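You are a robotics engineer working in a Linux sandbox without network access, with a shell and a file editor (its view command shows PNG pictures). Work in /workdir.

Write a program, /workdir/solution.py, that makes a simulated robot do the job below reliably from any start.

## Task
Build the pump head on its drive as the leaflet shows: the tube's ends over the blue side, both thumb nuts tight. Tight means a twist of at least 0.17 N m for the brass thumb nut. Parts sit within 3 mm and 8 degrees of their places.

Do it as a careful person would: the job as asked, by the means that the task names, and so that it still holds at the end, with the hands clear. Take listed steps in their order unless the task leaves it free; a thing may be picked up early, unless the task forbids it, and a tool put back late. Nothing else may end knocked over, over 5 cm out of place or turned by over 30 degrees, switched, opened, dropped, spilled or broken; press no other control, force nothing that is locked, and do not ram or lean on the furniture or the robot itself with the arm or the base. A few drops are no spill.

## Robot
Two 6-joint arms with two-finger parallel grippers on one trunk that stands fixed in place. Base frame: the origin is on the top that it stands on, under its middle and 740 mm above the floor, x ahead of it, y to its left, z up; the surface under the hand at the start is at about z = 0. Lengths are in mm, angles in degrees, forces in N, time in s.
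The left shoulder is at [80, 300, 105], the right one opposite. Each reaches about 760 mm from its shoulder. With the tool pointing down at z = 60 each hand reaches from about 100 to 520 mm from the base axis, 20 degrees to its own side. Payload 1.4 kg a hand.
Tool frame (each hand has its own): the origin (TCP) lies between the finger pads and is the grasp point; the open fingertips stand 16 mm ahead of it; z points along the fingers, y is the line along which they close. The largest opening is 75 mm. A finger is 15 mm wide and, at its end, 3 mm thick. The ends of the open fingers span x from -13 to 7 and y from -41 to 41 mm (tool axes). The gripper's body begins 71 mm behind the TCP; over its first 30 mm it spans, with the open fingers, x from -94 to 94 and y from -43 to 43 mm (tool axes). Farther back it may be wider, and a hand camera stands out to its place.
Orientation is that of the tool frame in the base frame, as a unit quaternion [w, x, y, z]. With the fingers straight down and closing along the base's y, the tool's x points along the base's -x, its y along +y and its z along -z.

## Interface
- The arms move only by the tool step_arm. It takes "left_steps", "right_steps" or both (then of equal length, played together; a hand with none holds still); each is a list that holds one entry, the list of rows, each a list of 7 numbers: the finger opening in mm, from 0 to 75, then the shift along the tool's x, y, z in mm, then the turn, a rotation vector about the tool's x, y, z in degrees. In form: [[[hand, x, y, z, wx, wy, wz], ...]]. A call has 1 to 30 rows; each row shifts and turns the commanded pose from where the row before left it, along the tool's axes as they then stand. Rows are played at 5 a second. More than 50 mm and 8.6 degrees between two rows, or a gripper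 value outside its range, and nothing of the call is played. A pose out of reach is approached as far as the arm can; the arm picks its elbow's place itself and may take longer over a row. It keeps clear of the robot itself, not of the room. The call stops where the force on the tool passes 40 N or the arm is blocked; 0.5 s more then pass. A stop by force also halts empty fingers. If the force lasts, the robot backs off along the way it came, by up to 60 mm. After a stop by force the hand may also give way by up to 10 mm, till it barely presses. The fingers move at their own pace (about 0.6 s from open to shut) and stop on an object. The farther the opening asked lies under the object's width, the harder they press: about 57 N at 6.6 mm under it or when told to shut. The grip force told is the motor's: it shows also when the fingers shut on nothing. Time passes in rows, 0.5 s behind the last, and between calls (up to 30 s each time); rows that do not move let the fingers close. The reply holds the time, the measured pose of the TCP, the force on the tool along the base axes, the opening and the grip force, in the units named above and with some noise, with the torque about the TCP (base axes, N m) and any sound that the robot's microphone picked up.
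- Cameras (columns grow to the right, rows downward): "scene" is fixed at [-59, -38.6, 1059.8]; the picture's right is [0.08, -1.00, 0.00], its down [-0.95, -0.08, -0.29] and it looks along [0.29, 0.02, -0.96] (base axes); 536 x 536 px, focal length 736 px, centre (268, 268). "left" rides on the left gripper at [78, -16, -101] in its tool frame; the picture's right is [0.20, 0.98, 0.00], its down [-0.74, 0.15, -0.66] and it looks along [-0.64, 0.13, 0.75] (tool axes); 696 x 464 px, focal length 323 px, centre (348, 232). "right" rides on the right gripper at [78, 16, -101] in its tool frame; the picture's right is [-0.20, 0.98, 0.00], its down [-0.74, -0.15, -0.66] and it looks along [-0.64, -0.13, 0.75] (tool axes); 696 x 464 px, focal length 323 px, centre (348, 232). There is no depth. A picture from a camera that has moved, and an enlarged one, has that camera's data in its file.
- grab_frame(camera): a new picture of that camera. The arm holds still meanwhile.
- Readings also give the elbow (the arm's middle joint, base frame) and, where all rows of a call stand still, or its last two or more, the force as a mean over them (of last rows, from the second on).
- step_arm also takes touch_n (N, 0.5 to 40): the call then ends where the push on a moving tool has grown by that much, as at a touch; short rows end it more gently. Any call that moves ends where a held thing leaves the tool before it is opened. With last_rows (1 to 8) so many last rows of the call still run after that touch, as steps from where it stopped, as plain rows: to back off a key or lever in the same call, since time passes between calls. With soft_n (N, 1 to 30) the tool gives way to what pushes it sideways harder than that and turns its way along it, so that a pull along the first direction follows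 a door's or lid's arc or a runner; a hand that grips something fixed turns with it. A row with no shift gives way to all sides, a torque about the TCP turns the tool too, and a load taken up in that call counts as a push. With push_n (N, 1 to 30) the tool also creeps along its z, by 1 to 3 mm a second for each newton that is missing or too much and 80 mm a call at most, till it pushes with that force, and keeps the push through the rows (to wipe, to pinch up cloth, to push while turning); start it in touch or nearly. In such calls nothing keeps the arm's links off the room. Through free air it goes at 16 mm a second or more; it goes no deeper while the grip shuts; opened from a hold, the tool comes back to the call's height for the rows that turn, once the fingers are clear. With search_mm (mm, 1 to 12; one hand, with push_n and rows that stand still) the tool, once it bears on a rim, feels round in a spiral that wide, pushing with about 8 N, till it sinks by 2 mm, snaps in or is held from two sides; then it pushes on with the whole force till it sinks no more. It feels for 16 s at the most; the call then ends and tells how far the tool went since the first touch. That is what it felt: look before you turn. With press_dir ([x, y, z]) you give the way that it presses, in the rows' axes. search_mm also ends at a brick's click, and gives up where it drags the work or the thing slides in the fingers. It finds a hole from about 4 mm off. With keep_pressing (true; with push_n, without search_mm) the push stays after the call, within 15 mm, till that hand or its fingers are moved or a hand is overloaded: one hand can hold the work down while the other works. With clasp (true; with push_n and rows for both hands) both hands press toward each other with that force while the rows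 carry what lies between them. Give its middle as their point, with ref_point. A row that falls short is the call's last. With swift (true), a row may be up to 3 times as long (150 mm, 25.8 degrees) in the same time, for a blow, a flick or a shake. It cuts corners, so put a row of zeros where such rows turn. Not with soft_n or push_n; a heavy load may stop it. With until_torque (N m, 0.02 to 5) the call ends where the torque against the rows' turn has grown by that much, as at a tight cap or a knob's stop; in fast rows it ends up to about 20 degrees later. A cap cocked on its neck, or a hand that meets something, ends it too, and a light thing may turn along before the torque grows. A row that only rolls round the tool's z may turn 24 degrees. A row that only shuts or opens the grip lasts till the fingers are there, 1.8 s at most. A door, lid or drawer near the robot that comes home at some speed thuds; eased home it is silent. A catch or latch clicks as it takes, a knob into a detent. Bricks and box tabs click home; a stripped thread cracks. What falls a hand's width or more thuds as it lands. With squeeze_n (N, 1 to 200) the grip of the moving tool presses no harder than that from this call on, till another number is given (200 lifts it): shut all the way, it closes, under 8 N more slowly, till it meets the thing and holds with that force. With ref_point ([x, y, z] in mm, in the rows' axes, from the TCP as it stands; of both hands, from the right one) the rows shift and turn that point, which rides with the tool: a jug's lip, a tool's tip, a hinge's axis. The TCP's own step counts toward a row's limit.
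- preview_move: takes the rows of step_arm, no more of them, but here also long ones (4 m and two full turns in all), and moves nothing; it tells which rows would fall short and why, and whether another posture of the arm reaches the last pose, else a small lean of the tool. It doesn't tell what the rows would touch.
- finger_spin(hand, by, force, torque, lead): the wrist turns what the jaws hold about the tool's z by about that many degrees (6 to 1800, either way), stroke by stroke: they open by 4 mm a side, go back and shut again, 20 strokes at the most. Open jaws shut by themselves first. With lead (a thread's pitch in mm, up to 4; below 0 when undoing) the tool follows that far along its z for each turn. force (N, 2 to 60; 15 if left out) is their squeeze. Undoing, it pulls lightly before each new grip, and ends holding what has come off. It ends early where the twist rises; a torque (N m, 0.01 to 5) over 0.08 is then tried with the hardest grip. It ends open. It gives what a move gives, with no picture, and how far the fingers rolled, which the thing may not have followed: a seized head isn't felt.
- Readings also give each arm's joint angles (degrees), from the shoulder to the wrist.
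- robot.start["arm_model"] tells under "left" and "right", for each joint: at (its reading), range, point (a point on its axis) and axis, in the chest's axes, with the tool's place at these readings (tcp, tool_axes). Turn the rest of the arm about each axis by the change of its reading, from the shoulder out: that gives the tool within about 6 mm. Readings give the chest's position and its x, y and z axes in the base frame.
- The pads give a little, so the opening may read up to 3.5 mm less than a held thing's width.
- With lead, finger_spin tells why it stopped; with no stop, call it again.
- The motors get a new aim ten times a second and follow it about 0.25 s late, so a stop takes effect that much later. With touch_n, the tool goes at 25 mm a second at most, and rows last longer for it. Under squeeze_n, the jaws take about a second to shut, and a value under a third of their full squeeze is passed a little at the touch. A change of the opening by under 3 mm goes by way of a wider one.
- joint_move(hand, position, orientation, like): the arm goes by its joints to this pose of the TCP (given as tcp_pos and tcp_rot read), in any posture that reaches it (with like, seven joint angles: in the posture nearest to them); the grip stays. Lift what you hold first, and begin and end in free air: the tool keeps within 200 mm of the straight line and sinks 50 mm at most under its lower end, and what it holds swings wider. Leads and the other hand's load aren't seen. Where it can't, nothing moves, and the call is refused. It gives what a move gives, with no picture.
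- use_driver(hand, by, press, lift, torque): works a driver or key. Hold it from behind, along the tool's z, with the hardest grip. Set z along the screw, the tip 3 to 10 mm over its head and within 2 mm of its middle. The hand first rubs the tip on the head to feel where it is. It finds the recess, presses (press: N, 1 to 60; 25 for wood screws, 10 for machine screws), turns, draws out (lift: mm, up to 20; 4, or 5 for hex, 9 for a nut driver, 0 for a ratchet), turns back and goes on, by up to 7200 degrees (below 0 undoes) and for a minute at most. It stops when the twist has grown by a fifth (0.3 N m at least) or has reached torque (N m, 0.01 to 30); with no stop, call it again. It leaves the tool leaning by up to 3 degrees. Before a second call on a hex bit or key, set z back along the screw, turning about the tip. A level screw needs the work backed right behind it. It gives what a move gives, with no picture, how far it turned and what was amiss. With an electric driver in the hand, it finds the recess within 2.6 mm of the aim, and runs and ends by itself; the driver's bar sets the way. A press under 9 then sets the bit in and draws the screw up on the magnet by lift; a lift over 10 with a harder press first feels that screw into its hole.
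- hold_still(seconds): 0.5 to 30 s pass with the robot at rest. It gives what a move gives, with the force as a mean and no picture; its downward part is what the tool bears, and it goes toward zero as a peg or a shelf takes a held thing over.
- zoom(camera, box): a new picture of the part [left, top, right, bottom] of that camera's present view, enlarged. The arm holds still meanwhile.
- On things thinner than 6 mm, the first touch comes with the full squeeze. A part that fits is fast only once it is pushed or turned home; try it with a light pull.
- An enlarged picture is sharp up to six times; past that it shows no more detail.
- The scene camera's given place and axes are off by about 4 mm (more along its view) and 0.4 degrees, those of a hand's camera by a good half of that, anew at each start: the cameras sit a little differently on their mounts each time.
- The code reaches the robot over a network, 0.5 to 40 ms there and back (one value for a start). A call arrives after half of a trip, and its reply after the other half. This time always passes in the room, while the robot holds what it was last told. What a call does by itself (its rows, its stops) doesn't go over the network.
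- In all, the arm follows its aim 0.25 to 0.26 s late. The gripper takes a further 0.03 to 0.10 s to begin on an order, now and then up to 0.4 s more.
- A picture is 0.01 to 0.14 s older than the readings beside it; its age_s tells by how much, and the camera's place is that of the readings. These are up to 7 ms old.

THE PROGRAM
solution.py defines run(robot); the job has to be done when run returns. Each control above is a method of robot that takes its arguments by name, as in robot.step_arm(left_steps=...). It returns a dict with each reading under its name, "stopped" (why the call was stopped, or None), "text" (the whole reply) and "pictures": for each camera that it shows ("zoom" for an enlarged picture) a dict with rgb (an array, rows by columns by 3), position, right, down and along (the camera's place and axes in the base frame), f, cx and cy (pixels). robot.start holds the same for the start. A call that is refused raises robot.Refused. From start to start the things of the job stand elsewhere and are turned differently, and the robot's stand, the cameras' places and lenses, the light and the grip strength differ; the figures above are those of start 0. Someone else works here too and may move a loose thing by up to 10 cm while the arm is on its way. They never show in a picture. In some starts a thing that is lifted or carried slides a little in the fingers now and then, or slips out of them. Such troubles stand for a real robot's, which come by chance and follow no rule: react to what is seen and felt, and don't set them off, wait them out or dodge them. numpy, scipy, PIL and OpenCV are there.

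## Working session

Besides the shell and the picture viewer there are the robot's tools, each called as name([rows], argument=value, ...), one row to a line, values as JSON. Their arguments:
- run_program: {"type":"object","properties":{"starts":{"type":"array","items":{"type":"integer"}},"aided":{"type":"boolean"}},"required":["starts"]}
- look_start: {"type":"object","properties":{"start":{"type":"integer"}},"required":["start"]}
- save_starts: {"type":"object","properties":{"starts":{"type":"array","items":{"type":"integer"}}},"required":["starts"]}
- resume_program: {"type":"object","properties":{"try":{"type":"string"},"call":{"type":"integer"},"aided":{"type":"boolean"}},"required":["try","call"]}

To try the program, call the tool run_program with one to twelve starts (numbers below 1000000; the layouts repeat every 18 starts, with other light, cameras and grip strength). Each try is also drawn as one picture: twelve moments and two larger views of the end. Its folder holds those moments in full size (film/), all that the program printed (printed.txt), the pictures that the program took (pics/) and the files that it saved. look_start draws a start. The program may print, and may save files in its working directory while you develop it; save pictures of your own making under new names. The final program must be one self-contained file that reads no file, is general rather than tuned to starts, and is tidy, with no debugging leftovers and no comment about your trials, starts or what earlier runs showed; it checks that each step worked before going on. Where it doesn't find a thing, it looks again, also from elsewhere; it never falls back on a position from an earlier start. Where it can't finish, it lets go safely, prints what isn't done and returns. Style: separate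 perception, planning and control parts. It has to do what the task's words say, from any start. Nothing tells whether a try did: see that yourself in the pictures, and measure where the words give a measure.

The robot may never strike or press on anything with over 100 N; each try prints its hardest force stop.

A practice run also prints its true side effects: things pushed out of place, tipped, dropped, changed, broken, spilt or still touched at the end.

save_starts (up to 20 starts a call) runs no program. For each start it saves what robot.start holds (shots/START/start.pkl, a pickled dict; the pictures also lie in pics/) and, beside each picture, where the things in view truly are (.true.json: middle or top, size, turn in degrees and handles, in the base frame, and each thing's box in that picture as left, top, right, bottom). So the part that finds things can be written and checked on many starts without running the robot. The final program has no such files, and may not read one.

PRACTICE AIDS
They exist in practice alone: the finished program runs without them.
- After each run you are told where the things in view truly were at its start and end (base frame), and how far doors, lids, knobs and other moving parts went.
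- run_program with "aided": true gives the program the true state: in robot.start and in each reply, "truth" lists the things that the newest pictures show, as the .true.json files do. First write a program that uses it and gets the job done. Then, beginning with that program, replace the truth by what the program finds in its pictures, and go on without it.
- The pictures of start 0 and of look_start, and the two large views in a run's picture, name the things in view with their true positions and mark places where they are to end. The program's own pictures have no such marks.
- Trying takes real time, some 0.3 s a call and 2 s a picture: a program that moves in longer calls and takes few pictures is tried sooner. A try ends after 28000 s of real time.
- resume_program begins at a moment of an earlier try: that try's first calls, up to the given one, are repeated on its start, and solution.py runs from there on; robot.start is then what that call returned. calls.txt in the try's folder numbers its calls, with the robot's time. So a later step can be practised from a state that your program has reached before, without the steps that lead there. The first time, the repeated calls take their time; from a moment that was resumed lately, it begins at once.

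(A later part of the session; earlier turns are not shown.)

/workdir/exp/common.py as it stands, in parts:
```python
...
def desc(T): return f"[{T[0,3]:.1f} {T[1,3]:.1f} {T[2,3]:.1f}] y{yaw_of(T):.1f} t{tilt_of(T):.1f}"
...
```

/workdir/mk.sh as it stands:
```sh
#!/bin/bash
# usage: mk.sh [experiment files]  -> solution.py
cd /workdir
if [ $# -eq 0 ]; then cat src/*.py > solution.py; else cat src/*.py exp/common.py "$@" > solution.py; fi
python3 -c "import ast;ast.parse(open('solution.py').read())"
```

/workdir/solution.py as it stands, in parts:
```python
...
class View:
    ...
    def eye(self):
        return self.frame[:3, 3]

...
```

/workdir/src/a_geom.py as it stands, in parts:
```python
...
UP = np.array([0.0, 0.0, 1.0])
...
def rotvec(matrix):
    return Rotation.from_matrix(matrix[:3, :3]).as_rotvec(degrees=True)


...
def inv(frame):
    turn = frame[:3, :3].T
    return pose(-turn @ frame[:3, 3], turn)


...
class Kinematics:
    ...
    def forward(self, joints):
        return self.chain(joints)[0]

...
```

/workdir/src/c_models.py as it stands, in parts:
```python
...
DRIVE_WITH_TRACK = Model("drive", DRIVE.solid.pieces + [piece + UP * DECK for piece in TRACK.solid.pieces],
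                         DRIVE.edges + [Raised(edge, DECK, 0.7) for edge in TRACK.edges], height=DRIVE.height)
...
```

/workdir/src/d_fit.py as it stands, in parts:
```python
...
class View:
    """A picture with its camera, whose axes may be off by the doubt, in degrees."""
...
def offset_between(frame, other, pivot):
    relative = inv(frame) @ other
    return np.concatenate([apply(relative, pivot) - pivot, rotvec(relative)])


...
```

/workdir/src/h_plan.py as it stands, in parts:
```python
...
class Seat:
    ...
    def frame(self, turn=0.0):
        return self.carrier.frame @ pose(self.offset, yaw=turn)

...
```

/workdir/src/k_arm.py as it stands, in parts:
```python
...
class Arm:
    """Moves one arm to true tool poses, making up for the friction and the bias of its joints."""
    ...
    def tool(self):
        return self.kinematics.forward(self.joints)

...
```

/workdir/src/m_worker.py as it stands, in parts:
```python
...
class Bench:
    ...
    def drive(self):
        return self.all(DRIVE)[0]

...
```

```bash
cd /workdir && cat src/m_worker.py; cat exp/trace.py exp/common.py exp/resumed.py
```

```text
# ---------------------------------------------------------------- control: an arm with its camera

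class Bench:
    """What is known to be on the table, and what has gone missing."""

    def __init__(self):
        self.things, self.lost, self.not_there = [], [], []
        self.span = (-440, 440)

    def all(self, model):
        return [thing for thing in self.things if thing.model is model]

    def loose(self, model):
        return [thing for thing in self.all(model) if not thing.mounted]

    @property
    def drive(self):
        return self.all(DRIVE)[0]

    @property
    def shunned(self):
        """Things that were seen from afar more than once, but were not there on a close look."""
        return [thing for thing in self.not_there
                if sum(other.model is thing.model and other.distance(thing.middle) < 15 for other in self.not_there) > 1]

    def add(self, thing):
        earlier = [old for old in self.lost if old.model is thing.model]
        if earlier:
            self.lost.remove(earlier[0])
            self.move(earlier[0], thing.frame)
        self.things.append(earlier[0] if earlier else thing)
        ys = thing.corners[:, 1]
        self.span = min(self.span[0], int(ys.min()) - 180), max(self.span[1], int(ys.max()) + 180)

    def move(self, thing, frame):
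        """Gives a thing a new pose; the drive stands level on the table and takes along what is mounted."""
        if thing.model is DRIVE:
            frame = pose(frame[:3, 3] * [1, 1, 0], yaw=yaw_of(frame))
            for rider in self.things:
                rider.frame = frame @ inv(thing.frame) @ rider.frame if rider.mounted else rider.frame
        thing.frame = frame

    def lose(self, thing):
        thing.mounted = False
        self.things.remove(thing)
        self.lost.append(thing)
        self.not_there.append(Thing(thing.model, thing.frame))
        return Setback(f"the {thing.model.name} is not where it was")

    def near(self, point, distance, *without):
        return [thing for thing in self.things if thing not in without and thing.distance(point, distance) < distance]

    def screens(self, thing, *without):
        """The things that may hide a part of this one."""
        return [other.screen for other in self.near(thing.middle, thing.model.radius + 70, thing, *without)
                if other.corners[:, 2].max() > thing.frame[2, 3] + 2 and not other.repeats(thing)]


class Worker:
    """One arm with its camera: looks at things, takes them and puts them in place."""

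    PARKED = np.array([-8.0, -28.0, 100.0, 82.0, 90.0, 0.0])
    AROUND_NUT, TIGHT = 45.0, 0.27

    def __init__(self, robot, hand, bench):
        self.arm = Arm(robot, hand)
        self.camera = HandCamera(robot, self.arm)
        self.bench, self.other = bench, None
        self.held, self.hold, self.grip = None, None, None
        self.drive_bias = None

    # -- moving about

    def space(self, *without, other_at=None):
        obstacles = [(thing.model.solid, thing.frame) for thing in self.bench.things if thing not in (self.held, *without)]
        other = arm_solid(self.other.arm.kinematics, self.other.arm.joints if other_at is None else other_at)
        return Space(self.arm.kinematics, obstacles + [(other, np.eye(4)), (fence(*self.bench.span), np.eye(4))])

    def planner(self, part, *without):
        space = self.space(part, *without, other_at=self.PARKED)
        return Planner(space, self.camera.mount[:3, 3], part, self.grip if part is self.held else grip_for(part))

    @property
    def load(self):
        return None if self.held is None else apply(self.hold, self.held.model.cloud)

    @property
    def load_radius(self):
        return 0.0 if self.held is None else self.held.model.radius

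    def travel(self, joints, opening=None):
        width = self.arm.width if opening is None else max(opening, self.arm.width)
        lack, stops = self.space().route(self.arm.joints, joints, width, self.load)
        if lack > 12:
            raise Setback("there is no free way")
        self.arm.opening = self.arm.opening if opening is None else opening
        self.arm.follow(stops[1:])

    def hover(self, tool, heights, wanted, opening=None):
        """Goes to the lowest of the heights over a tool pose at which the hand is clear of everything."""
        space = self.space()
        for height in heights:
            above = eased(self.arm.kinematics, shifted(tool, UP * height), radius=self.load_radius)
            if space.clearance(above, opening or self.arm.width, self.load)[0] >= wanted:
                break
        self.travel(self.arm.posture(above), opening)

    def park(self):
        if np.abs(self.arm.joints - self.PARKED).max() > 5:
            self.travel(self.PARKED)

    def rise(self, height):
        self.arm.slide(eased(self.arm.kinematics, shifted(self.arm.tool, UP * height), radius=self.load_radius), 8.0)

    # -- looking

    def screens(self, thing, *without):
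        if self.held is not None:
            self.held.frame = self.arm.tool @ self.hold
        return [self.arm.screen] + self.bench.screens(thing, *without)

    def see_drive(self, reach):
        """Corrects the arm by where its camera sees the drive, unless the drive has plainly been moved."""
        drive, track = self.bench.drive, [thing for thing in self.bench.all(TRACK) if thing.mounted]
        model, screens, spread = DRIVE_WITH_TRACK if track else DRIVE, self.screens(drive, *track), [10, 10, 10, 5, 5, 5]
        view = self.camera.close_up(apply(drive.frame, block((-75, 75), (-60, 60), (DECK, STUD_TOP))), reach)
        fit = refine(view, model, drive.frame, spread, 3.0, screens) if reach <= 4 else Fit(drive.frame)
        if fit.score < 0.7:
            guesses = variants(drive.frame, view, (-4, 0, 4), (-14, -7, 0, 7, 14))
            fit = max(fit, match(view, model, guesses, max(reach, 12), spread, screens))
        if fit.score < 0.5:
            if reach < 45:
                return self.see_drive(45)
            raise self.bench.lose(drive)
        if np.linalg.norm((fit.frame - drive.frame)[:2, 3]) > (35 if self.drive_bias is None else 22):
            self.bench.move(drive, fit.frame)
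        self.arm.correct(drive.frame @ inv(fit.frame) @ self.arm.tool)
        self.drive_bias = self.arm.kinematics.bias

    def meet_drive(self):
        """Looks at the drive from high above, to learn the arm's bias there."""
        centre = apply(self.bench.drive.frame, UP * STUD_TOP)
        out = centre[:2] - self.arm.kinematics.base
        self.hover(pose(centre + UP * 16, tool_down(math.degrees(math.atan2(out[1], out[0])))), (45,), 0, 75.0)
        self.camera.calibrate()
        self.see_drive(35)
        self.see_drive(4)

    def see_near(self, thing, spread, reach=0.0, view=None):
        """Fits a thing where it should be, and if that fails, anywhere within reach."""
        view, screens = view or self.camera.close_up(thing.corners, 6 + reach / 2), self.screens(thing)
        guesses = variants(thing.frame, view, (-9, -4.5, 0, 4.5) if thing.model is NUT else (0,))
        fit = max(refine(view, thing.model, guess, spread, 2.5, screens) for guess in guesses)
        if reach and fit.score < 0.72:
            guesses = [frame for guess in guesses for frame in variants(guess, view, depths=(-5, 0, 5))]
            fit = max(fit, match(view, thing.model, guesses, reach, spread, screens))
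        return fit

    def see_loose(self, part):
        """Finds a loose part from above it, and the things around it in the same picture."""
        model, view, spread = part.model, self.camera.whole(), [10, 10, 10, 8, 8, 10]
        turns = {ROTOR: range(0, 120, 12), DISC: range(0, 120, 15), NUT: (0, 9), ROLLER: (0,)}.get(model, (-6, 0, 6))
        rough = match(view, model, variants(part.frame, view, turns, (-12, -4, 4, 12)), 32, spread, self.screens(part))
        known, part.frame = part.frame, rough.frame
        fit = self.see_near(part, spread, 4)
        part.frame = known
        if fit.score < 0.6:
            raise self.bench.lose(part)
        shift = UP * np.clip(part.middle[2] - apply(fit.frame, UP * model.height / 2)[2], -10, 10)
        self.arm.correct(shifted(self.arm.tool, shift))
        part.frame, view.frame = shifted(fit.frame, shift), self.camera.frame
        for thing in self.bench.near(part.middle, 100, part):
            if thing.repeats(part):
                self.bench.lose(thing)
            elif not thing.mounted and thing.model is not DRIVE:
                fit = match(view, thing.model, variants(thing.frame, view, (-3, 0, 3)), 20, [6, 6, 3, 2, 2, 3], self.screens(thing))
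                if fit.score > 0.65 and fit.share > 0.3:
                    thing.frame = fit.frame

    def see_held(self, view=None):
        """Measures how the part lies in the hand."""
        part = self.held
        part.frame = self.arm.tool @ self.hold
        fit = self.see_near(part, [4, 4, 4, 4, 4, 5], 8, view) if self.holding else Fit(part.frame)
        if fit.score < 0.5:
            raise Setback(f"the {part.model.name} is not in the hand as it should be")
        part.frame, self.hold = fit.frame, inv(self.arm.tool) @ fit.frame

    def see_work(self, seat, reach=4):
        """Measures the drive, the part in the hand and what will carry it; gives the part's pose in its seat."""
        self.see_drive(reach)
        carrier, view = seat.carrier, None
        if carrier.model is ROTOR:
            view = self.camera.close_up(np.vstack([self.held.corners, carrier.corners]), 4)
        self.see_held(view)
        if carrier.model is ROTOR:
            fit = self.see_near(carrier, [0.5, 0.5, 0.1, 0.1, 0.1, 3], view=view)
            carrier.frame = fit.frame if fit.score > 0.5 else carrier.frame
        return inv(seat.frame()) @ self.held.frame

    def see_mounted(self, part):
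        self.see_drive(4)
        fit = self.see_near(part, [2, 2, 3, 3, 3, 5], 8)
        if fit.score < 0.5:
            raise self.bench.lose(part)
        part.frame = fit.frame

    # -- taking and leaving

    @property
    def holding(self):
        return self.held is not None and self.arm.width > self.grip.width - 6

    def pick(self, part, seat):
        arm, near = self.arm, None
        self.grip = grip_for(part)
        for _ in range(3):
            grasp = self.planner(part).choose(seat, near)[1]
            if grasp is None:
                raise Setback(f"the {part.model.name} cannot be grasped")
            top = part.corners[:, 2].max() - apply(part.frame @ grasp, [0, 0, 16])[2]
            if near is not None and np.linalg.norm(rotvec(inv(near) @ part.frame @ grasp)) < 25:
                break
            near = part.frame @ grasp
            self.hover(near, top + np.array([26, 40, 60, 80, 110]), 20, self.grip.opening)
            self.see_loose(part)
        ahead = UP * min(top + 4, 14)
        arm.slide(eased(arm.kinematics, shifted(part.frame @ grasp, UP * (top + 8)), 0.0), 8.0)
        arm.settle(shifted(part.frame @ grasp, ahead), 1.5, 0)
        fit = self.see_near(part, [4, 4, 4, 3, 3, 4], 6)
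        if fit.score < 0.55:
            raise self.bench.lose(part)
        part.frame = fit.frame
        arm.settle(shifted(part.frame @ grasp, ahead), 0.7, 3)
        arm.slide(part.frame @ grasp)
        arm.grip(0.0, squeeze_n=200)
        self.held, self.hold = part, inv(grasp)
        self.rise(30)
        self.see_held()

    def release(self):
        arm, part = self.arm, self.held
        part.frame = arm.tool @ self.hold
        arm.relax()
        arm.grip(self.grip.let_go)
        self.held = None
        self.rise(max(part.corners[:, 2].max() - apply(arm.tool, [0, 0, 16])[2], 0) + 25)

    def put_down(self, spot):
        arm, part, grasp = self.arm, self.held, inv(self.hold)
        turn, cost = self.planner(part).turn_for(spot, grasp)
        if cost == np.inf:
            raise Setback(f"the {part.model.name} cannot be put down as it is held")
        tool = spot.tools(grasp[None])[0, turn]
        self.hover(tool, (30, 45, 65), 20)
        arm.slide(eased(arm.kinematics, shifted(tool, UP * 12), 0.0, self.load_radius), 8.0)
        arm.slide(shifted(tool, UP * -5), 3.0)
        self.release()
        part.frame = pose(spot.frame()[:3, 3], yaw=spot.turns[turn])

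    def get_clear(self):
        """Stops pressing and rises; a part that has left the hand counts as lost."""
        arm = self.arm
        arm.relax()
        if not self.holding:
            if self.held is not None:
                self.held.frame = arm.tool @ self.hold
                self.bench.lose(self.held)
            self.held = None
            arm.grip(min(arm.width + 10, 75.0) if arm.opening == 0 else arm.opening)
        if np.abs(arm.joints - self.PARKED).max() > 5:
            self.rise(np.clip(STUD_TOP + 40 - arm.tool[2, 3], 0, 60))

    # -- building

    def enter(self, seat):
        """Brings the held part over its seat and a little way onto it; gives the part's pose once home."""
        arm, part = self.arm, self.held
        arm.kinematics.bias = self.drive_bias
        turn, cost = self.planner(part).turn_for(seat, inv(self.hold))
        if cost == np.inf:
            raise Setback(f"the {part.model.name} cannot be brought to its seat as it is held")

        def tool_at(height):
            return shifted(seat.frame(seat.turns[turn]), UP * height) @ inv(self.hold)

        def line_up(tolerance, tries):
            arm.settle(tool_at(seat.entry + 4), tolerance, tries, self.hold[:3, 3], part.model.radius * (part.model.period > 20))

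        self.hover(tool_at(STUD_TOP - seat.frame()[2, 3]), (20, 35), 15)
        self.see_work(seat, 15)
        arm.slide(eased(arm.kinematics, tool_at(seat.entry + 10), 0.0, part.model.radius), 8.0)
        for _ in range(5):
            line_up(0.8, 2)
            self.see_work(seat)
            line_up(0.35, 6)
            arm.dip(apply(inv(seat.frame()) @ arm.tool, self.hold[:3, 3])[2] - seat.entry + 7)
            if seat.entered(self.see_work(seat)):
                return seat.frame(seat.turns[turn])
            self.rise(6)
        raise Setback(f"the {part.model.name} does not go onto its seat")

    def insert(self, seat):
        part, home = self.held, self.enter(seat)
        if part.frame[2, 3] - home[2, 3] > self.grip.drop + 1:
            self.arm.slide(shifted(home, UP * (self.grip.drop - 1.5)) @ inv(self.hold), 3.0)
        self.release()
        part.frame, part.mounted = home, True
        self.see_mounted(part)
        if not seat.holds(part.frame):
            part.mounted = False
            raise Setback(f"the {part.model.name} does not sit right")

    def twist(self, tools, squeeze, torque):
        """Turns a nut through the tool poses, lets go and turns back; tells whether the torque ended the stroke."""
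        arm = self.arm
        rows = [arm.posture(tool) + arm.lag for tool in tools]
        arm.grip(0.0, squeeze_n=squeeze)
        stopped = arm.play(rows[1:] + rows[-1:], until_torque=torque)
        reached = np.argmin([np.abs(row - arm.joints).max() for row in rows])
        arm.relax()
        arm.grip(self.AROUND_NUT)
        self.held = None
        arm.follow(rows[reached::-1])
        return stopped

    def start_nut(self, thread):
        """Sets the held nut on its stud and gives it a first turn."""
        nut = self.held
        self.enter(thread)
        nut.mounted = True
        self.twist(self.planner(nut).stroke(thread, self.arm.kinematics.forward(self.arm.aim - self.arm.lag)), 35, 0.15)
        self.rise(25)

    def tighten(self, nut, thread):
        """Runs a nut down stroke by stroke, then turns it with the hardest grip till the twist stops it twice."""
        arm, planner = self.arm, self.planner(nut)
        grasp = planner.twisting_grasp(thread)[1]

        def start():
            return shifted(thread.frame(), UP * np.clip(nut.frame[2, 3] - thread.frame()[2, 3], -1, 6)) @ grasp

        arm.kinematics.bias = self.drive_bias
        self.hover(start(), (30, 45), 12, self.AROUND_NUT)
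        self.see_drive(10)
        arm.slide(start(), 5.0)
        stops, turned_by = 0, 0.0
        for count in itertools.count():
            if count % 3 == 0 or stops:
                arm.settle(start(), 1.0, 1)
                self.see_mounted(nut)
                if not thread.centres(nut.frame):
                    nut.mounted = False
                    raise Setback("a nut is not on its stud")
            arm.settle(start(), 1.0, 1)
            tools = planner.stroke(thread, start(), 2.5 if stops else thread.STEP)
            stopped = self.twist(tools, *((200, self.TIGHT) if stops else (35, 0.15)))
            stops = stops + 1 if stopped else 0
            turned_by += thread.STEP * len(tools)
            if stops == 3 or turned_by > 4500:
                break
        self.see_mounted(nut)
        self.rise(30)
        if stops < 3 or not thread.holds(nut.frame):
            raise Setback("a nut does not come tight")
# tracing wrappers, development only
LOG=[];PICS=[0];CALLS=[0];DEPTH=[0];T0=time.process_time()
def say(*a): print(f"{CALLS[0]:4d}"+"  "*DEPTH[0],*a)
class Spy:
    def __init__(s,r): s.r=r;s.start=r.start;s.Refused=r.Refused
    def __getattr__(s,n):
        def f(**k):
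            r=getattr(s.r,n)(**k);CALLS[0]+=1
            if r.get('stopped'): say('!! stopped',n,r['stopped'])
            if n=='finger_spin' or any(w in r.get('text','') for w in ('sound','heard','short')): say('>>',n,[l for l in r['text'].split('\n') if not l.startswith(('left_','right_','chest'))])
            for p in r.get('pictures',{}).values(): p['call']=CALLS[0]
            return r
        return f
_vi=View.__init__
def _init(s,picture,*a,**k): _vi(s,picture,*a,**k);s.call=picture.get('call',0);s.balance=a[0] if a else 1
View.__init__=_init
def _logfit(views,model,frame,screens,fit,kind):
    v=views[0]
    say(f"  {kind} {model.name} s{fit.score:.2f} v{fit.share:.1f} pic{v.call} moved",offset_between(frame,fit.frame,UP*model.height/2).round(1))
    LOG.append(dict(call=v.call,model=model.name,cam=v.frame.copy(),balance=v.balance,guess=frame,frame=fit.frame,score=fit.score,screens=[(s.pieces,f,g) for s,f,g in screens]))
_refine,_match=refine,match;INNER=[0]
def refine(views,model,frame,spread,reach,screens=(),*a,**k):
    fit=_refine(views,model,frame,spread,reach,screens,*a,**k)
    if not INNER[0]: _logfit([views],model,frame,screens,fit,'refine')
    return fit
def match(view,model,guess,reach,spread,screens=(),*a,**k):
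    INNER[0]+=1
    try: fit=_match(view,model,guess,reach,spread,screens,*a,**k)
    finally: INNER[0]-=1
    if not INNER[0]: _logfit([view],model,guess[len(guess)//2],screens,fit,'match')
    return fit
def show(x):
    if isinstance(x,Thing): return x.model.name+desc(x.frame)
    if isinstance(x,np.ndarray) and x.shape==(4,4): return desc(x)
    if isinstance(x,(tuple,list)): return '('+' '.join(map(show,x))+')'
    if isinstance(x,Seat): return f'seat{np.round(x.offset)}'
    if isinstance(x,Model): return x.name
    if isinstance(x,Worker): return x.arm.hand
    if isinstance(x,float): return f'{x:.2f}'
    return str(x) if isinstance(x,(int,str,np.ndarray,type(None),bool)) else type(x).__name__
def trace(cls,name,after=None,before=True):
    if not hasattr(cls,name): return
    f=getattr(cls,name)
    def g(s,*a,**k):
        who=s.arm.hand[0] if hasattr(s,'arm') else s.hand[0] if hasattr(s,'hand') else ''
        if before: say(who,name,show(a));DEPTH[0]+=1
        try: r=f(s,*a,**k)
        except Setback as e: say('SETBACK in',name,e);raise
        finally: DEPTH[0]-=before
        if after: say(who,name,'->',after(s,r,*a))
        return r
    setattr(cls,name,g)
for n in ('pick','release','meet_drive','put_down','tighten','stand_up','press'): trace(Worker,n)
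trace(Worker,'insert',lambda s,r,*a:show(r))
trace(Worker,'see_work',lambda s,r,*a:show(r)+f" lag {s.arm.aim-s.arm.joints} F {s.arm.reply[s.arm.hand+'_wrist_force']}",False)
trace(Worker,'see_held',lambda s,r,*a:f"hold {s.hold[:3,3]} axis {s.hold[:3,2]*57.3} width {s.arm.width}",False)
trace(Worker,'register',lambda s,r,*a:f"bias {s.arm.kinematics.bias}",False)
trace(Worker,'travel',lambda s,r,*a:f"q {s.arm.joints.round()} at {s.arm.tool[:3,3].round()}",False)
trace(Arm,'settle',lambda s,r,*a:f"miss {s.tool[:3,3]-a[0][:3,3]} rot {rotvec(s.tool@inv(a[0]))}",False)
trace(Planner,'choose',lambda s,r,*a:f"{s.kinematics.side} {r[0]:.1f} "+('' if r[1] is None else f"lean {np.degrees(np.arcsin(r[1][2,0]))*-1:.0f} cpu {time.process_time()-T0:.0f}"),False)
def dump(): pickle.dump(LOG,open('fits.pkl','wb'));say('cpu',round(time.process_time()-T0))
import pickle,time
np.set_printoptions(precision=2,suppress=True,linewidth=200)
def quat(R):
    q=Rotation.from_matrix(R).as_quat();return [float(q[3]),*map(float,q[:3])]
def tcp(r,h):
    q=r[h+'_tcp_rot'];return pose(r[h+'_tcp_pos'],Rotation.from_quat([*q[1:],q[0]]).as_matrix())
def desc(T): return f"[{T[0,3]:.1f} {T[1,3]:.1f} {T[2,3]:.1f}] y{yaw_of(T):.1f} t{tilt_of(T):.1f}"
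MODELS={'spare pump drive':DRIVE,'pump rotor':ROTOR,'pump roller':ROLLER,'roller keeper disc':DISC,'tube track':TRACK,'pump head cover':COVER,'brass thumb nut':NUT,'pump leaflet':LEAFLET,'rotor parts board':BOARDS[0],'pump housing board':BOARDS[1]}
def true_things(truth):
    out=[]
    for t in truth:
        m=MODELS.get(t['name'])
        if m is None: continue
        T=pose(np.array(t['centre'])-[0,0,t['size'][2]/2],yaw=t['yaw'])
        if m is TRACK: T=T@pose([0,7,0])
        if m is LEAFLET: T[2,3]=0
        out.append(Thing(m,T))
    return out
import json,glob
def resumed(robot,start):
    first=pickle.load(open(f'/workdir/shots/{start}/start.pkl','rb'))
    robot=Spy(robot);robot.start=first
    bench=Bench();bench.things=true_things(json.load(open(glob.glob(f'/workdir/shots/{start}/pics/*scene*.true.json')[0]))['things'])
    drive=bench.drive
    for m,off in ((ROTOR,(0,0,DECK)),(DISC,(0,0,DECK+24)),(TRACK,(0,0,DECK)),(COVER,(0,0,DECK+34))):
        t=bench.all(m)[0];t.frame=drive.frame@pose(off);t.mounted=True
    bench.things=[t for t in bench.things if t.model is not ROLLER]
    L,R=W=[Worker(robot,h,bench) for h in HANDS];L.other,R.other=R,L
    r=robot.hold_still(seconds=0.5)
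    for w in W: w.arm.read(r);w.arm.aim=w.arm.joints;w.arm.jump(w.arm.joints)
    return robot,bench,L,R
```

```bash
cd /workdir && cat tmp/dev.py tmp/fits.py tmp/ed.py tmp/sv.py; ls runs tmp; ls runs/014_start6 runs/014_start6/pics | head -40; df -h /workdir | tail -1
```

```text
import glob,json,time,sys
for f in sorted(glob.glob('/workdir/src/*.py')): exec(compile(open(f).read(),f,'exec'))
exec(open('/workdir/exp/common.py').read())
from PIL import Image
def load(path):
    p={k:np.array(v) if isinstance(v,list) else v for k,v in json.load(open(path+'.json')).items()}
    p['rgb']=np.array(Image.open(path+'.png').convert('RGB'));return p
def draw(view,items,k=1.0,im=None):
    if im is None: im=cv2.resize(np.clip(view.rgb,0,255).astype(np.uint8),None,fx=k,fy=k,interpolation=cv2.INTER_CUBIC)
    for model,frame,*scr in items:
        s=Samples(view,model,frame,scr[0] if scr else ())
        if not len(s.points): continue
        off,clear=find_edges(view,s,3.0)
        nz=max(0.12*view.scale(frame[:3,3]),0.8)*1.5
        for p,o,c in zip(s.pixels,off,clear):
            col=(0,255,0) if c>0.5 and abs(o)<nz else (255,0,255)
            cv2.circle(im,(int((p[0]*k-.5)*16),int((p[1]*k-.5)*16)),14,col,-1,cv2.LINE_AA,4)
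    return im
def sheet(ims,cols,path,size=None):
    h=max(i.shape[0] for i in ims);w=max(i.shape[1] for i in ims)
    o=np.zeros((h*((len(ims)+cols-1)//cols),w*cols,3),np.uint8)
    for n,i in enumerate(ims): o[n//cols*h:n//cols*h+i.shape[0],n%cols*w:n%cols*w+i.shape[1]]=i
    if size: o=cv2.resize(o,None,fx=size,fy=size,interpolation=cv2.INTER_AREA)
    Image.fromarray(o).save(path)
def desc(T): return f"{np.round(T[:3,3],2)} yaw {yaw_of(T):.1f} tilt {tilt_of(T):.2f}"
# usage: fits.py rundir call,call,...  [scale]
exec(open('/workdir/tmp/dev.py').read())
ALL={m.name:m for m in [v for v in list(globals().values()) if isinstance(v,Model)]+list(BOARDS)}
def view_of(run,call,cam=None,balance=1):
    cs=[int(l.split()[0]) for l in open(run+'/calls.txt') if l.split()[-1] in ('zoom','grab_frame')]
    fs=sorted((f for f in glob.glob(f'{run}/pics/*.png') if '/000_' not in f),key=lambda f:int(f.split('/')[-1].split('_')[0]))
    if len(fs)<len(cs):
        import os
        off=int(open(run+'/offset').read()) if os.path.exists(run+'/offset') else 0
        cs=[c-off for c in cs[-len(fs):]]
    f=fs[cs.index(call)][:-4]
    return View(load(f),balance,cam)
def entries(run):
    L=pickle.load(open(run+'/fits.pkl','rb'))
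    return L
def scr(e): return [(Solid(p),f,g) for p,f,g in e['screens']]
if __name__=='__main__' and len(sys.argv)>2:
    run=sys.argv[1] if '/' in sys.argv[1] else 'runs/'+sys.argv[1];L=entries(run);ims=[]
    for c in map(int,sys.argv[2].split(',')):
        es={e['model']+str(np.round(e['guess'][:2,3]/30)):e for e in L if e['call']==c}
        if not es: v=view_of(run,c);im=draw(v,[])
        else:
            e=list(es.values())[0];v=view_of(run,c,e['cam'],e['balance'])
            im=None
            for e in es.values():
                v.frame=e['cam'];im=draw(v,[(ALL[e['model']],e['frame'],scr(e))],1,im)
        cv2.putText(im,str(c),(5,20),0,.7,(255,255,0),2);ims.append(im)
    sheet(ims,2 if len(ims)<7 else 3,'tmp/a.png',float(sys.argv[3]) if len(sys.argv)>3 else None)
def sub(p,*pairs):
    p='/workdir/'+p;s=open(p).read()
    for a,b in zip(pairs[::2],pairs[1::2]):
        assert s.count(a)==1,(s.count(a),a)
        s=s.replace(a,b)
    open(p,'w').write(s)
def between(p,a,b,new):
    p='/workdir/'+p;s=open(p).read();i=s.index(a);j=s.index(b,i) if b else len(s)
    open(p,'w').write(s[:i]+new+s[j:])
exec(open('/workdir/tmp/dev.py').read())
def level(rgb,n):
    rgb=rgb.astype(np.float32)+.5;h,w=rgb.shape[0]//n,rgb.shape[1]//n;A=[];b=[]
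    for i in range(n):
        for j in range(n):
            if j+1<n: r=np.zeros(n*n);r[i*n+j]=1;r[i*n+j+1]=-1;A.append(r);b.append(np.median(np.log(rgb[i*h:i*h+h,j*w+w+1].sum(-1)/rgb[i*h:i*h+h,j*w+w-2].sum(-1))))
            if i+1<n: r=np.zeros(n*n);r[i*n+j]=1;r[i*n+n+j]=-1;A.append(r);b.append(np.median(np.log(rgb[i*h+h+1,j*w:j*w+w].sum(-1)/rgb[i*h+h-2,j*w:j*w+w].sum(-1))))
    g=np.exp(np.linalg.lstsq(np.array(A),np.array(b),rcond=None)[0])
    for i in range(n):
        for j in range(n): rgb[i*h:i*h+h,j*w:j*w+w]*=g[i*n+j]
    return rgb
def survey(s):
    d=pickle.load(open(glob.glob(f'/workdir/runs/01[89]_start{s}/survey.pkl')[0],'rb'))
    views={}
    for x in d['shots']:
        rgb=cv2.imdecode(np.frombuffer(x['jpg'],np.uint8),1)
        if '018_' in glob.glob(f'/workdir/runs/01[89]_start{s}')[0]: rgb=level(rgb,3 if x['name']=='scene' else 2)
        v=View(dict(rgb=rgb,f=x['f'],cx=x['centre'][0],cy=x['centre'][1]),x['balance'],x['frame']);v.joints=x['joints'];views[x['name']]=v
    return views,d
def im8(v,k=1.0): return cv2.resize(np.clip(v.rgb,0,255).astype(np.uint8),None,fx=k,fy=k,interpolation=cv2.INTER_AREA)
runs:
002_start12
003_start12
004_start3
005_start3
006_start3
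007_start9
008_start11
009_start11
010_start13
010_start6
011_start0
012_start15
012_start6
013_start15
014_start15
014_start6
015_start6
016_start6
017_start6
018_start18
018_start19
018_start20
018_start21
018_start22
018_start23
018_start24
018_start25
018_start26
019_start27
019_start28
019_start29
019_start30
019_start31
019_start32
019_start33
019_start34
019_start35

tmp:
a.png
b.png
c.png
calib.py
dev.py
ed.py
fits.py
found_18_scene.pkl
found_19_scene.pkl
found_20_left1.pkl
found_20_right0.pkl
found_20_right1.pkl
found_20_scene.pkl
found_21_scene.pkl
found_22_left1.pkl
found_22_right0.pkl
found_22_right1.pkl
found_22_scene.pkl
found_23_scene.pkl
found_24_scene.pkl
found_25_scene.pkl
found_26_scene.pkl
found_27_left1.pkl
found_27_right0.pkl
found_27_right1.pkl
found_27_scene.pkl
found_28_scene.pkl
found_29_scene.pkl
found_30_scene.pkl
found_31_left1.pkl
found_31_right0.pkl
found_31_right1.pkl
found_31_scene.pkl
found_32_scene.pkl
found_33_scene.pkl
found_34_scene.pkl
found_35_scene.pkl
kin.py
m0.png
m1.png
m2.png
param_models.py
rect.py
sv.py
t.py
t1.py
t2.py
t3.py
t4.py
t5.py
tab.py
runs/014_start6:
calls.txt
film
film.png
fits.pkl
pics
printed.txt
solution.py

runs/014_start6/pics:
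000_left.json
000_left.png
000_right.json
000_right.png
000_scene.json
000_scene.png
005_zoom.json
005_zoom.png
006_zoom.json
006_zoom.png
007_zoom.json
007_zoom.png
009_left.json
009_left.png
010_zoom.json
010_zoom.png
014_zoom.json
014_zoom.png
024_zoom.json
024_zoom.png
027_zoom.json
027_zoom.png
028_zoom.json
028_zoom.png
034_zoom.json
034_zoom.png
035_zoom.json
035_zoom.png
040_zoom.json
040_zoom.png
/dev/vda        252G  2.3G   79G   3% /
```

```bash
cd /workdir && cat > exp/trace.py <<'EOF'
# tracing wrappers, development only
LOG=[];CALLS=[0];DEPTH=[0];T0=time.process_time();LINES=[];SIM=[0.0]
def say(*a): LINES.append(f"{CALLS[0]:4d} {SIM[0]:5.0f}s"+"  "*DEPTH[0]+" "+" ".join(map(str,a)))
def shout(*a): say(*a);print(CALLS[0],*a)
class Spy:
    def __init__(s,r): s.r=r;s.start=r.start;s.Refused=r.Refused
    def __getattr__(s,n):
        def f(**k):
            try: r=getattr(s.r,n)(**k)
            except s.Refused as e: CALLS[0]+=1;shout('REFUSED',n,e);raise
            CALLS[0]+=1;SIM[0]=r.get('time',SIM[0])
            if r.get('stopped'): say('!! stopped',n,r['stopped'])
            if any(w in r.get('text','') for w in ('sound','heard','short')): say('>>',n,[l for l in r['text'].split('\n') if not l.startswith(('left_','right_','chest'))])
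            for p in r.get('pictures',{}).values(): p['call']=CALLS[0]
            return r
        return f
_vi=View.__init__
def _init(s,picture,*a,**k): _vi(s,picture,*a,**k);s.call=picture.get('call',0);s.balance=a[0] if a else 1
View.__init__=_init
def _logfit(v,model,frame,screens,fit,kind):
    say(f"  {kind} {model.name} s{fit.score:.2f} v{fit.share:.1f} pic{v.call} moved",offset_between(frame,fit.frame,UP*model.height/2).round(1))
    LOG.append(dict(call=v.call,model=model.name,track=model is DRIVE_WITH_TRACK,cam=v.frame.copy(),balance=v.balance,guess=frame,frame=fit.frame,score=fit.score,screens=[(s.pieces,f,g) for s,f,g in screens]))
_refine,_match,_examine,_scan=refine,match,examine,scan;INNER=[0]
def refine(view,model,frame,spread,reach,screens=(),*a,**k):
    fit=_refine(view,model,frame,spread,reach,screens,*a,**k)
    if not INNER[0]: _logfit(view,model,frame,screens,fit,'refine')
    return fit
def match(view,model,guess,reach,spread,screens=(),*a,**k):
    INNER[0]+=1
    try: fit=_match(view,model,guess,reach,spread,screens,*a,**k)
    finally: INNER[0]-=1
    if not INNER[0]: _logfit(view,model,guess[len(guess)//2],screens,fit,'match')
    return fit
def examine(view,model,*a,**k):
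    INNER[0]+=1
    try: fit=_examine(view,model,*a,**k)
    finally: INNER[0]-=1
    if fit.score>0.55: say(f"  examine {model.name} s{fit.score:.2f} v{fit.share:.1f}",desc(fit.frame))
    return fit
def scan(view,*a,**k):
    t=time.process_time();r=_scan(view,*a,**k)
    say('scan from',view.eye.round(),f'cpu {time.process_time()-t:.0f}',show(r))
    cv2.imwrite(f'scan{CALLS[0]}.jpg',np.clip(view.rgb[...,::-1],0,255).astype(np.uint8),[1,93])
    pickle.dump(dict(f=view.f,centre=view.centre,frame=view.frame,doubt=view.doubt,known=[(t.model.name,t.frame,t.mounted) for t in a[0]],screens=[(s.pieces,f,g) for s,f,g in a[1]]),open(f'scan{CALLS[0]}.pkl','wb'))
    return r
def show(x):
    if isinstance(x,Thing): return x.model.name+desc(x.frame)
    if isinstance(x,np.ndarray) and x.shape==(4,4): return desc(x)
    if isinstance(x,(tuple,list)): return '('+' '.join(map(show,x))+')'
    if isinstance(x,dict): return '('+' '.join(map(show,x))+')'
    if isinstance(x,Spot): return 'spot'+desc(x.frame())
    if isinstance(x,Seat): return f'seat{np.round(x.offset)}'
    if isinstance(x,Model): return x.name
    if isinstance(x,Worker): return x.arm.hand
    if isinstance(x,float): return f'{x:.2f}'
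    if isinstance(x,np.ndarray) and x.size>12: return f'array{x.shape}'
    return str(x) if isinstance(x,(int,str,np.ndarray,type(None),bool)) else type(x).__name__
def trace(cls,name,after=None,before=True):
    if not hasattr(cls,name): return
    f=getattr(cls,name)
    def g(s,*a,**k):
        who=s.arm.hand[0] if hasattr(s,'arm') else s.hand[0] if hasattr(s,'hand') else ''
        if before: say(who,name,show(a));DEPTH[0]+=1
        try: r=f(s,*a,**k)
        except Setback as e:
            if not getattr(e,'told',0): shout('SETBACK in',name,e);e.told=1
            raise
        finally: DEPTH[0]-=before
        if after: say(who,name,'->',after(s,r,*a))
        return r
    setattr(cls,name,g)
def _f(s): return f"F {s.reply[s.hand+'_wrist_force']} T {s.reply[s.hand+'_ft_torque']}"
for n in ('pick','release','meet_drive','put_down','tighten','start_nut','get_clear','press','enter','insert'): trace(Worker,n)
for n in ('search','recover','mount','fasten','survey','withdraw'): trace(Job,n)
trace(Job,'plan',lambda s,r,*a:show(r)+f' cpu {time.process_time()-T0:.0f}')
trace(Worker,'see_work',lambda s,r,*a:show(r)+f" lag {s.arm.aim-s.arm.joints} {_f(s.arm)}",False)
trace(Worker,'see_held',lambda s,r,*a:f"hold {s.hold[:3,3]} axis {s.hold[:3,2]*57.3} width {s.arm.width}",False)
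trace(Worker,'see_mounted',lambda s,r,*a:a[0].model.name+desc(inv(s.bench.drive.frame)@a[0].frame),False)
trace(Worker,'see_loose',lambda s,r,*a:show(a[0]),False)
trace(Worker,'see_drive',lambda s,r,*a:f"bias {s.arm.kinematics.bias}",False)
trace(Worker,'travel',lambda s,r,*a:f"q {s.arm.joints.round()} at {s.arm.tool[:3,3].round()}",False)
trace(Worker,'twist',lambda s,r,*a:f"{len(a[0])} rows {a[1:]} -> {r}",False)
trace(Arm,'settle',lambda s,r,*a:f"miss {s.tool[:3,3]-a[0][:3,3]} rot {rotvec(s.tool@inv(a[0]))}",False)
trace(Arm,'jump',lambda s,r,*a:f"{s.joints-a[0]}",False)
_play=Arm.play
def _playing(s,rows,*a,**k):
    q=s.joints;r=_play(s,rows,*a,**k)
    if 'until_torque' in k: say(f"  turned {rotvec(s.tool@inv(s.kinematics.forward(q)))} width {s.width} {_f(s)}")
    return r
Arm.play=_playing
trace(Planner,'choose',lambda s,r,*a:f"{s.kinematics.side} {r[0]:.1f} "+('' if r[1] is None else f"lean {np.degrees(np.arcsin(r[1][2,0]))*-1:.0f}"),False)
def dump():
    pickle.dump(LOG,open('fits.pkl','wb'));shout('cpu',round(time.process_time()-T0),'sim',SIM[0]);open('trace.txt','w').write('\n'.join(LINES)+'\n')
EOF
cat > exp/full.py <<'EOF'
def run(robot):
    import traceback
    try: Job(Spy(robot)).run()
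    except Exception: shout(traceback.format_exc()[-900:])
    dump()
EOF
./mk.sh exp/trace.py exp/full.py && echo ok
```

```text
ok
```

run_program(starts=[6,0])

```text
start 6: the program ran to its end; ended at 1027 s after 667 calls; force stops 0; side effects: pump nut is still touched; picture: runs/020_start6/film.png
truly, at the start (base frame, mm): spare pump drive middle [169.0, 106.0, 53.0], turned -172.0 degrees; pump rotor middle [474.0, 327.0, 16.0], turned -71.0 degrees; pump roller middle [205.0, 213.0, 8.0], turned 141.0 degrees; pump roller middle [450.0, 250.0, 8.0], turned -178.0 degrees; pump roller middle [443.0, 99.0, 8.0], turned 34.0 degrees; roller keeper disc middle [351.0, 281.0, 18.0], turned -117.0 degrees; tube track middle [299.0, -230.0, 23.0], turned 175.0 degrees; pump head cover middle [211.0, -355.0, 12.0], turned -159.0 degrees; brass thumb nut middle [333.0, 172.0, 8.0], turned 130.0 degrees; brass thumb nut middle [364.0, 70.0, 8.0], turned -145.0 degrees; rotor parts board middle [325.0, 332.0, 8.0], turned -97.0 degrees; pump housing board middle [323.0, -196.0, 8.0], turned -93.0 degrees; white spill cloth middle [339.0, 558.0, 18.0], its own corners [[412.0, 577.0, 3.0], [294.0, 517.0, 3.0], [215.0, 623.0, 3.0], [455.0, 621.0, 3.0]], 45% lying open; yellow spill cloth middle [526.0, 534.0, 21.0], its own corners [[548.0, 569.0, 3.0], [513.0, 638.0, 14.0], [442.0, 504.0, 3.0], [577.0, 412.0, 3.0]], 36% lying open; pump leaflet middle [619.0, 97.0, 133.0], turned -89.0 degrees
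truly, at the end (base frame, mm): spare pump drive middle [169.0, 105.0, 53.0], turned -172.0 degrees; pump rotor middle [169.0, 105.0, 74.0], turned 68.0 degrees; pump roller middle [171.0, 88.0, 74.0], turned 67.0 degrees; roller keeper disc middle [169.0, 106.0, 86.0], turned -172.0 degrees; tube track middle [168.0, 111.0, 75.0], turned -172.0 degrees; pump head cover middle [169.0, 105.0, 104.0], turned 8.0 degrees; brass thumb nut middle [115.0, 97.0, 107.0], turned -29.0 degrees; pump housing board middle [323.0, -196.0, 8.0], turned -93.0 degrees; rotor parts board middle [325.0, 332.0, 8.0], turned -97.0 degrees
195 SETBACK in enter the roller does not go onto its seat
667 REFUSED step_arm row 1 steps farther than a row can; nothing moved
667  if stops else (35, 0.15)))
  File "solution.py", line 2083, in g
    try: r=f(s,*a,**k)
           ~^^^^^^^^^^
  File "solution.py", line 1771, in twist
    stopped = arm.play(rows[1:] + rows[-1:], until_torque=torque)
  File "solution.py", line 2106, in _playing
    q=s.joints;r=_play(s,rows,*a,**k)
                 ~~~~~^^^^^^^^^^^^^^^
  File "solution.py", line 1362, in play
    if self.read(self.robot.step_arm(**{self.hand + "_steps": [rows]}, **options)):
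                 ~~~~~~~~~~~~~~~~~~~^^^^^^^^^^^^^^^^^^^^^^^^^^^^^^^^^^^^^^^^^^^^^
  File "solution.py", line 2028, in f
    try: r=getattr(s.r,n)(**k)
           ~~~~~~~~~~~~~~^^^^^
           ~~~~~~~~~~~~^^
Refused: row 1 steps farther than a row can; nothing moved

667 cpu 62 sim 1026.5

start 0: the program ran to its end; ended at 1032 s after 642 calls; force stops 0; side effects: none; picture: runs/020_start0/film.png
truly, at the start (base frame, mm): spare pump drive middle [244.0, 62.0, 53.0], turned -18.0 degrees; pump rotor middle [189.0, 279.0, 19.0], turned -38.0 degrees; pump roller middle [102.0, 37.0, 8.0], turned -170.0 degrees; pump roller middle [416.0, 263.0, 8.0], turned 169.0 degrees; pump roller middle [413.0, 85.0, 8.0], turned -126.0 degrees; roller keeper disc middle [322.0, 226.0, 18.0], turned -109.0 degrees; tube track middle [201.0, -152.0, 23.0], turned -135.0 degrees; pump head cover middle [341.0, -248.0, 28.0], turned -99.0 degrees; brass thumb nut middle [402.0, -63.0, 8.0], turned 148.0 degrees; brass thumb nut middle [464.0, -249.0, 8.0], turned -98.0 degrees; rotor parts board middle [290.0, 274.0, 8.0], turned -89.0 degrees; pump housing board middle [269.0, -237.0, 8.0], turned -99.0 degrees; yellow spill cloth middle [476.0, 484.0, 21.0], its own corners [[498.0, 519.0, 3.0], [463.0, 588.0, 14.0], [392.0, 454.0, 3.0], [527.0, 362.0, 3.0]], 36% lying open; white spill cloth middle [289.0, 508.0, 18.0], its own corners [[362.0, 527.0, 3.0], [244.0, 467.0, 3.0], [165.0, 573.0, 3.0], [405.0, 571.0, 3.0]], 45% lying open; pump leaflet middle [558.0, 44.0, 133.0], turned -95.0 degrees
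truly, at the end (base frame, mm): spare pump drive middle [244.0, 63.0, 53.0], turned -18.0 degrees; pump rotor middle [244.0, 63.0, 74.0], turned -18.0 degrees; pump roller middle [227.0, 58.0, 74.0], turned -70.0 degrees; roller keeper disc middle [244.0, 62.0, 86.0], turned -138.0 degrees; tube track middle [242.0, 56.0, 75.0], turned -18.0 degrees; pump head cover middle [245.0, 63.0, 103.0], turned -18.0 degrees; brass thumb nut middle [193.0, 80.0, 104.0], turned -95.0 degrees; brass thumb nut middle [296.0, 46.0, 104.0], turned -12.0 degrees; rotor parts board middle [287.0, 277.0, 8.0], turned -90.0 degrees; pump housing board middle [269.0, -237.0, 8.0], turned -99.0 degrees; yellow spill cloth middle [476.0, 484.0, 21.0], its own corners [[498.0, 519.0, 3.0], [463.0, 588.0, 14.0], [392.0, 454.0, 3.0], [527.0, 362.0, 3.0]], 36% lying open; pump leaflet middle [558.0, 44.0, 133.0], turned -95.0 degrees
642 cpu 60 sim 1032.5
```

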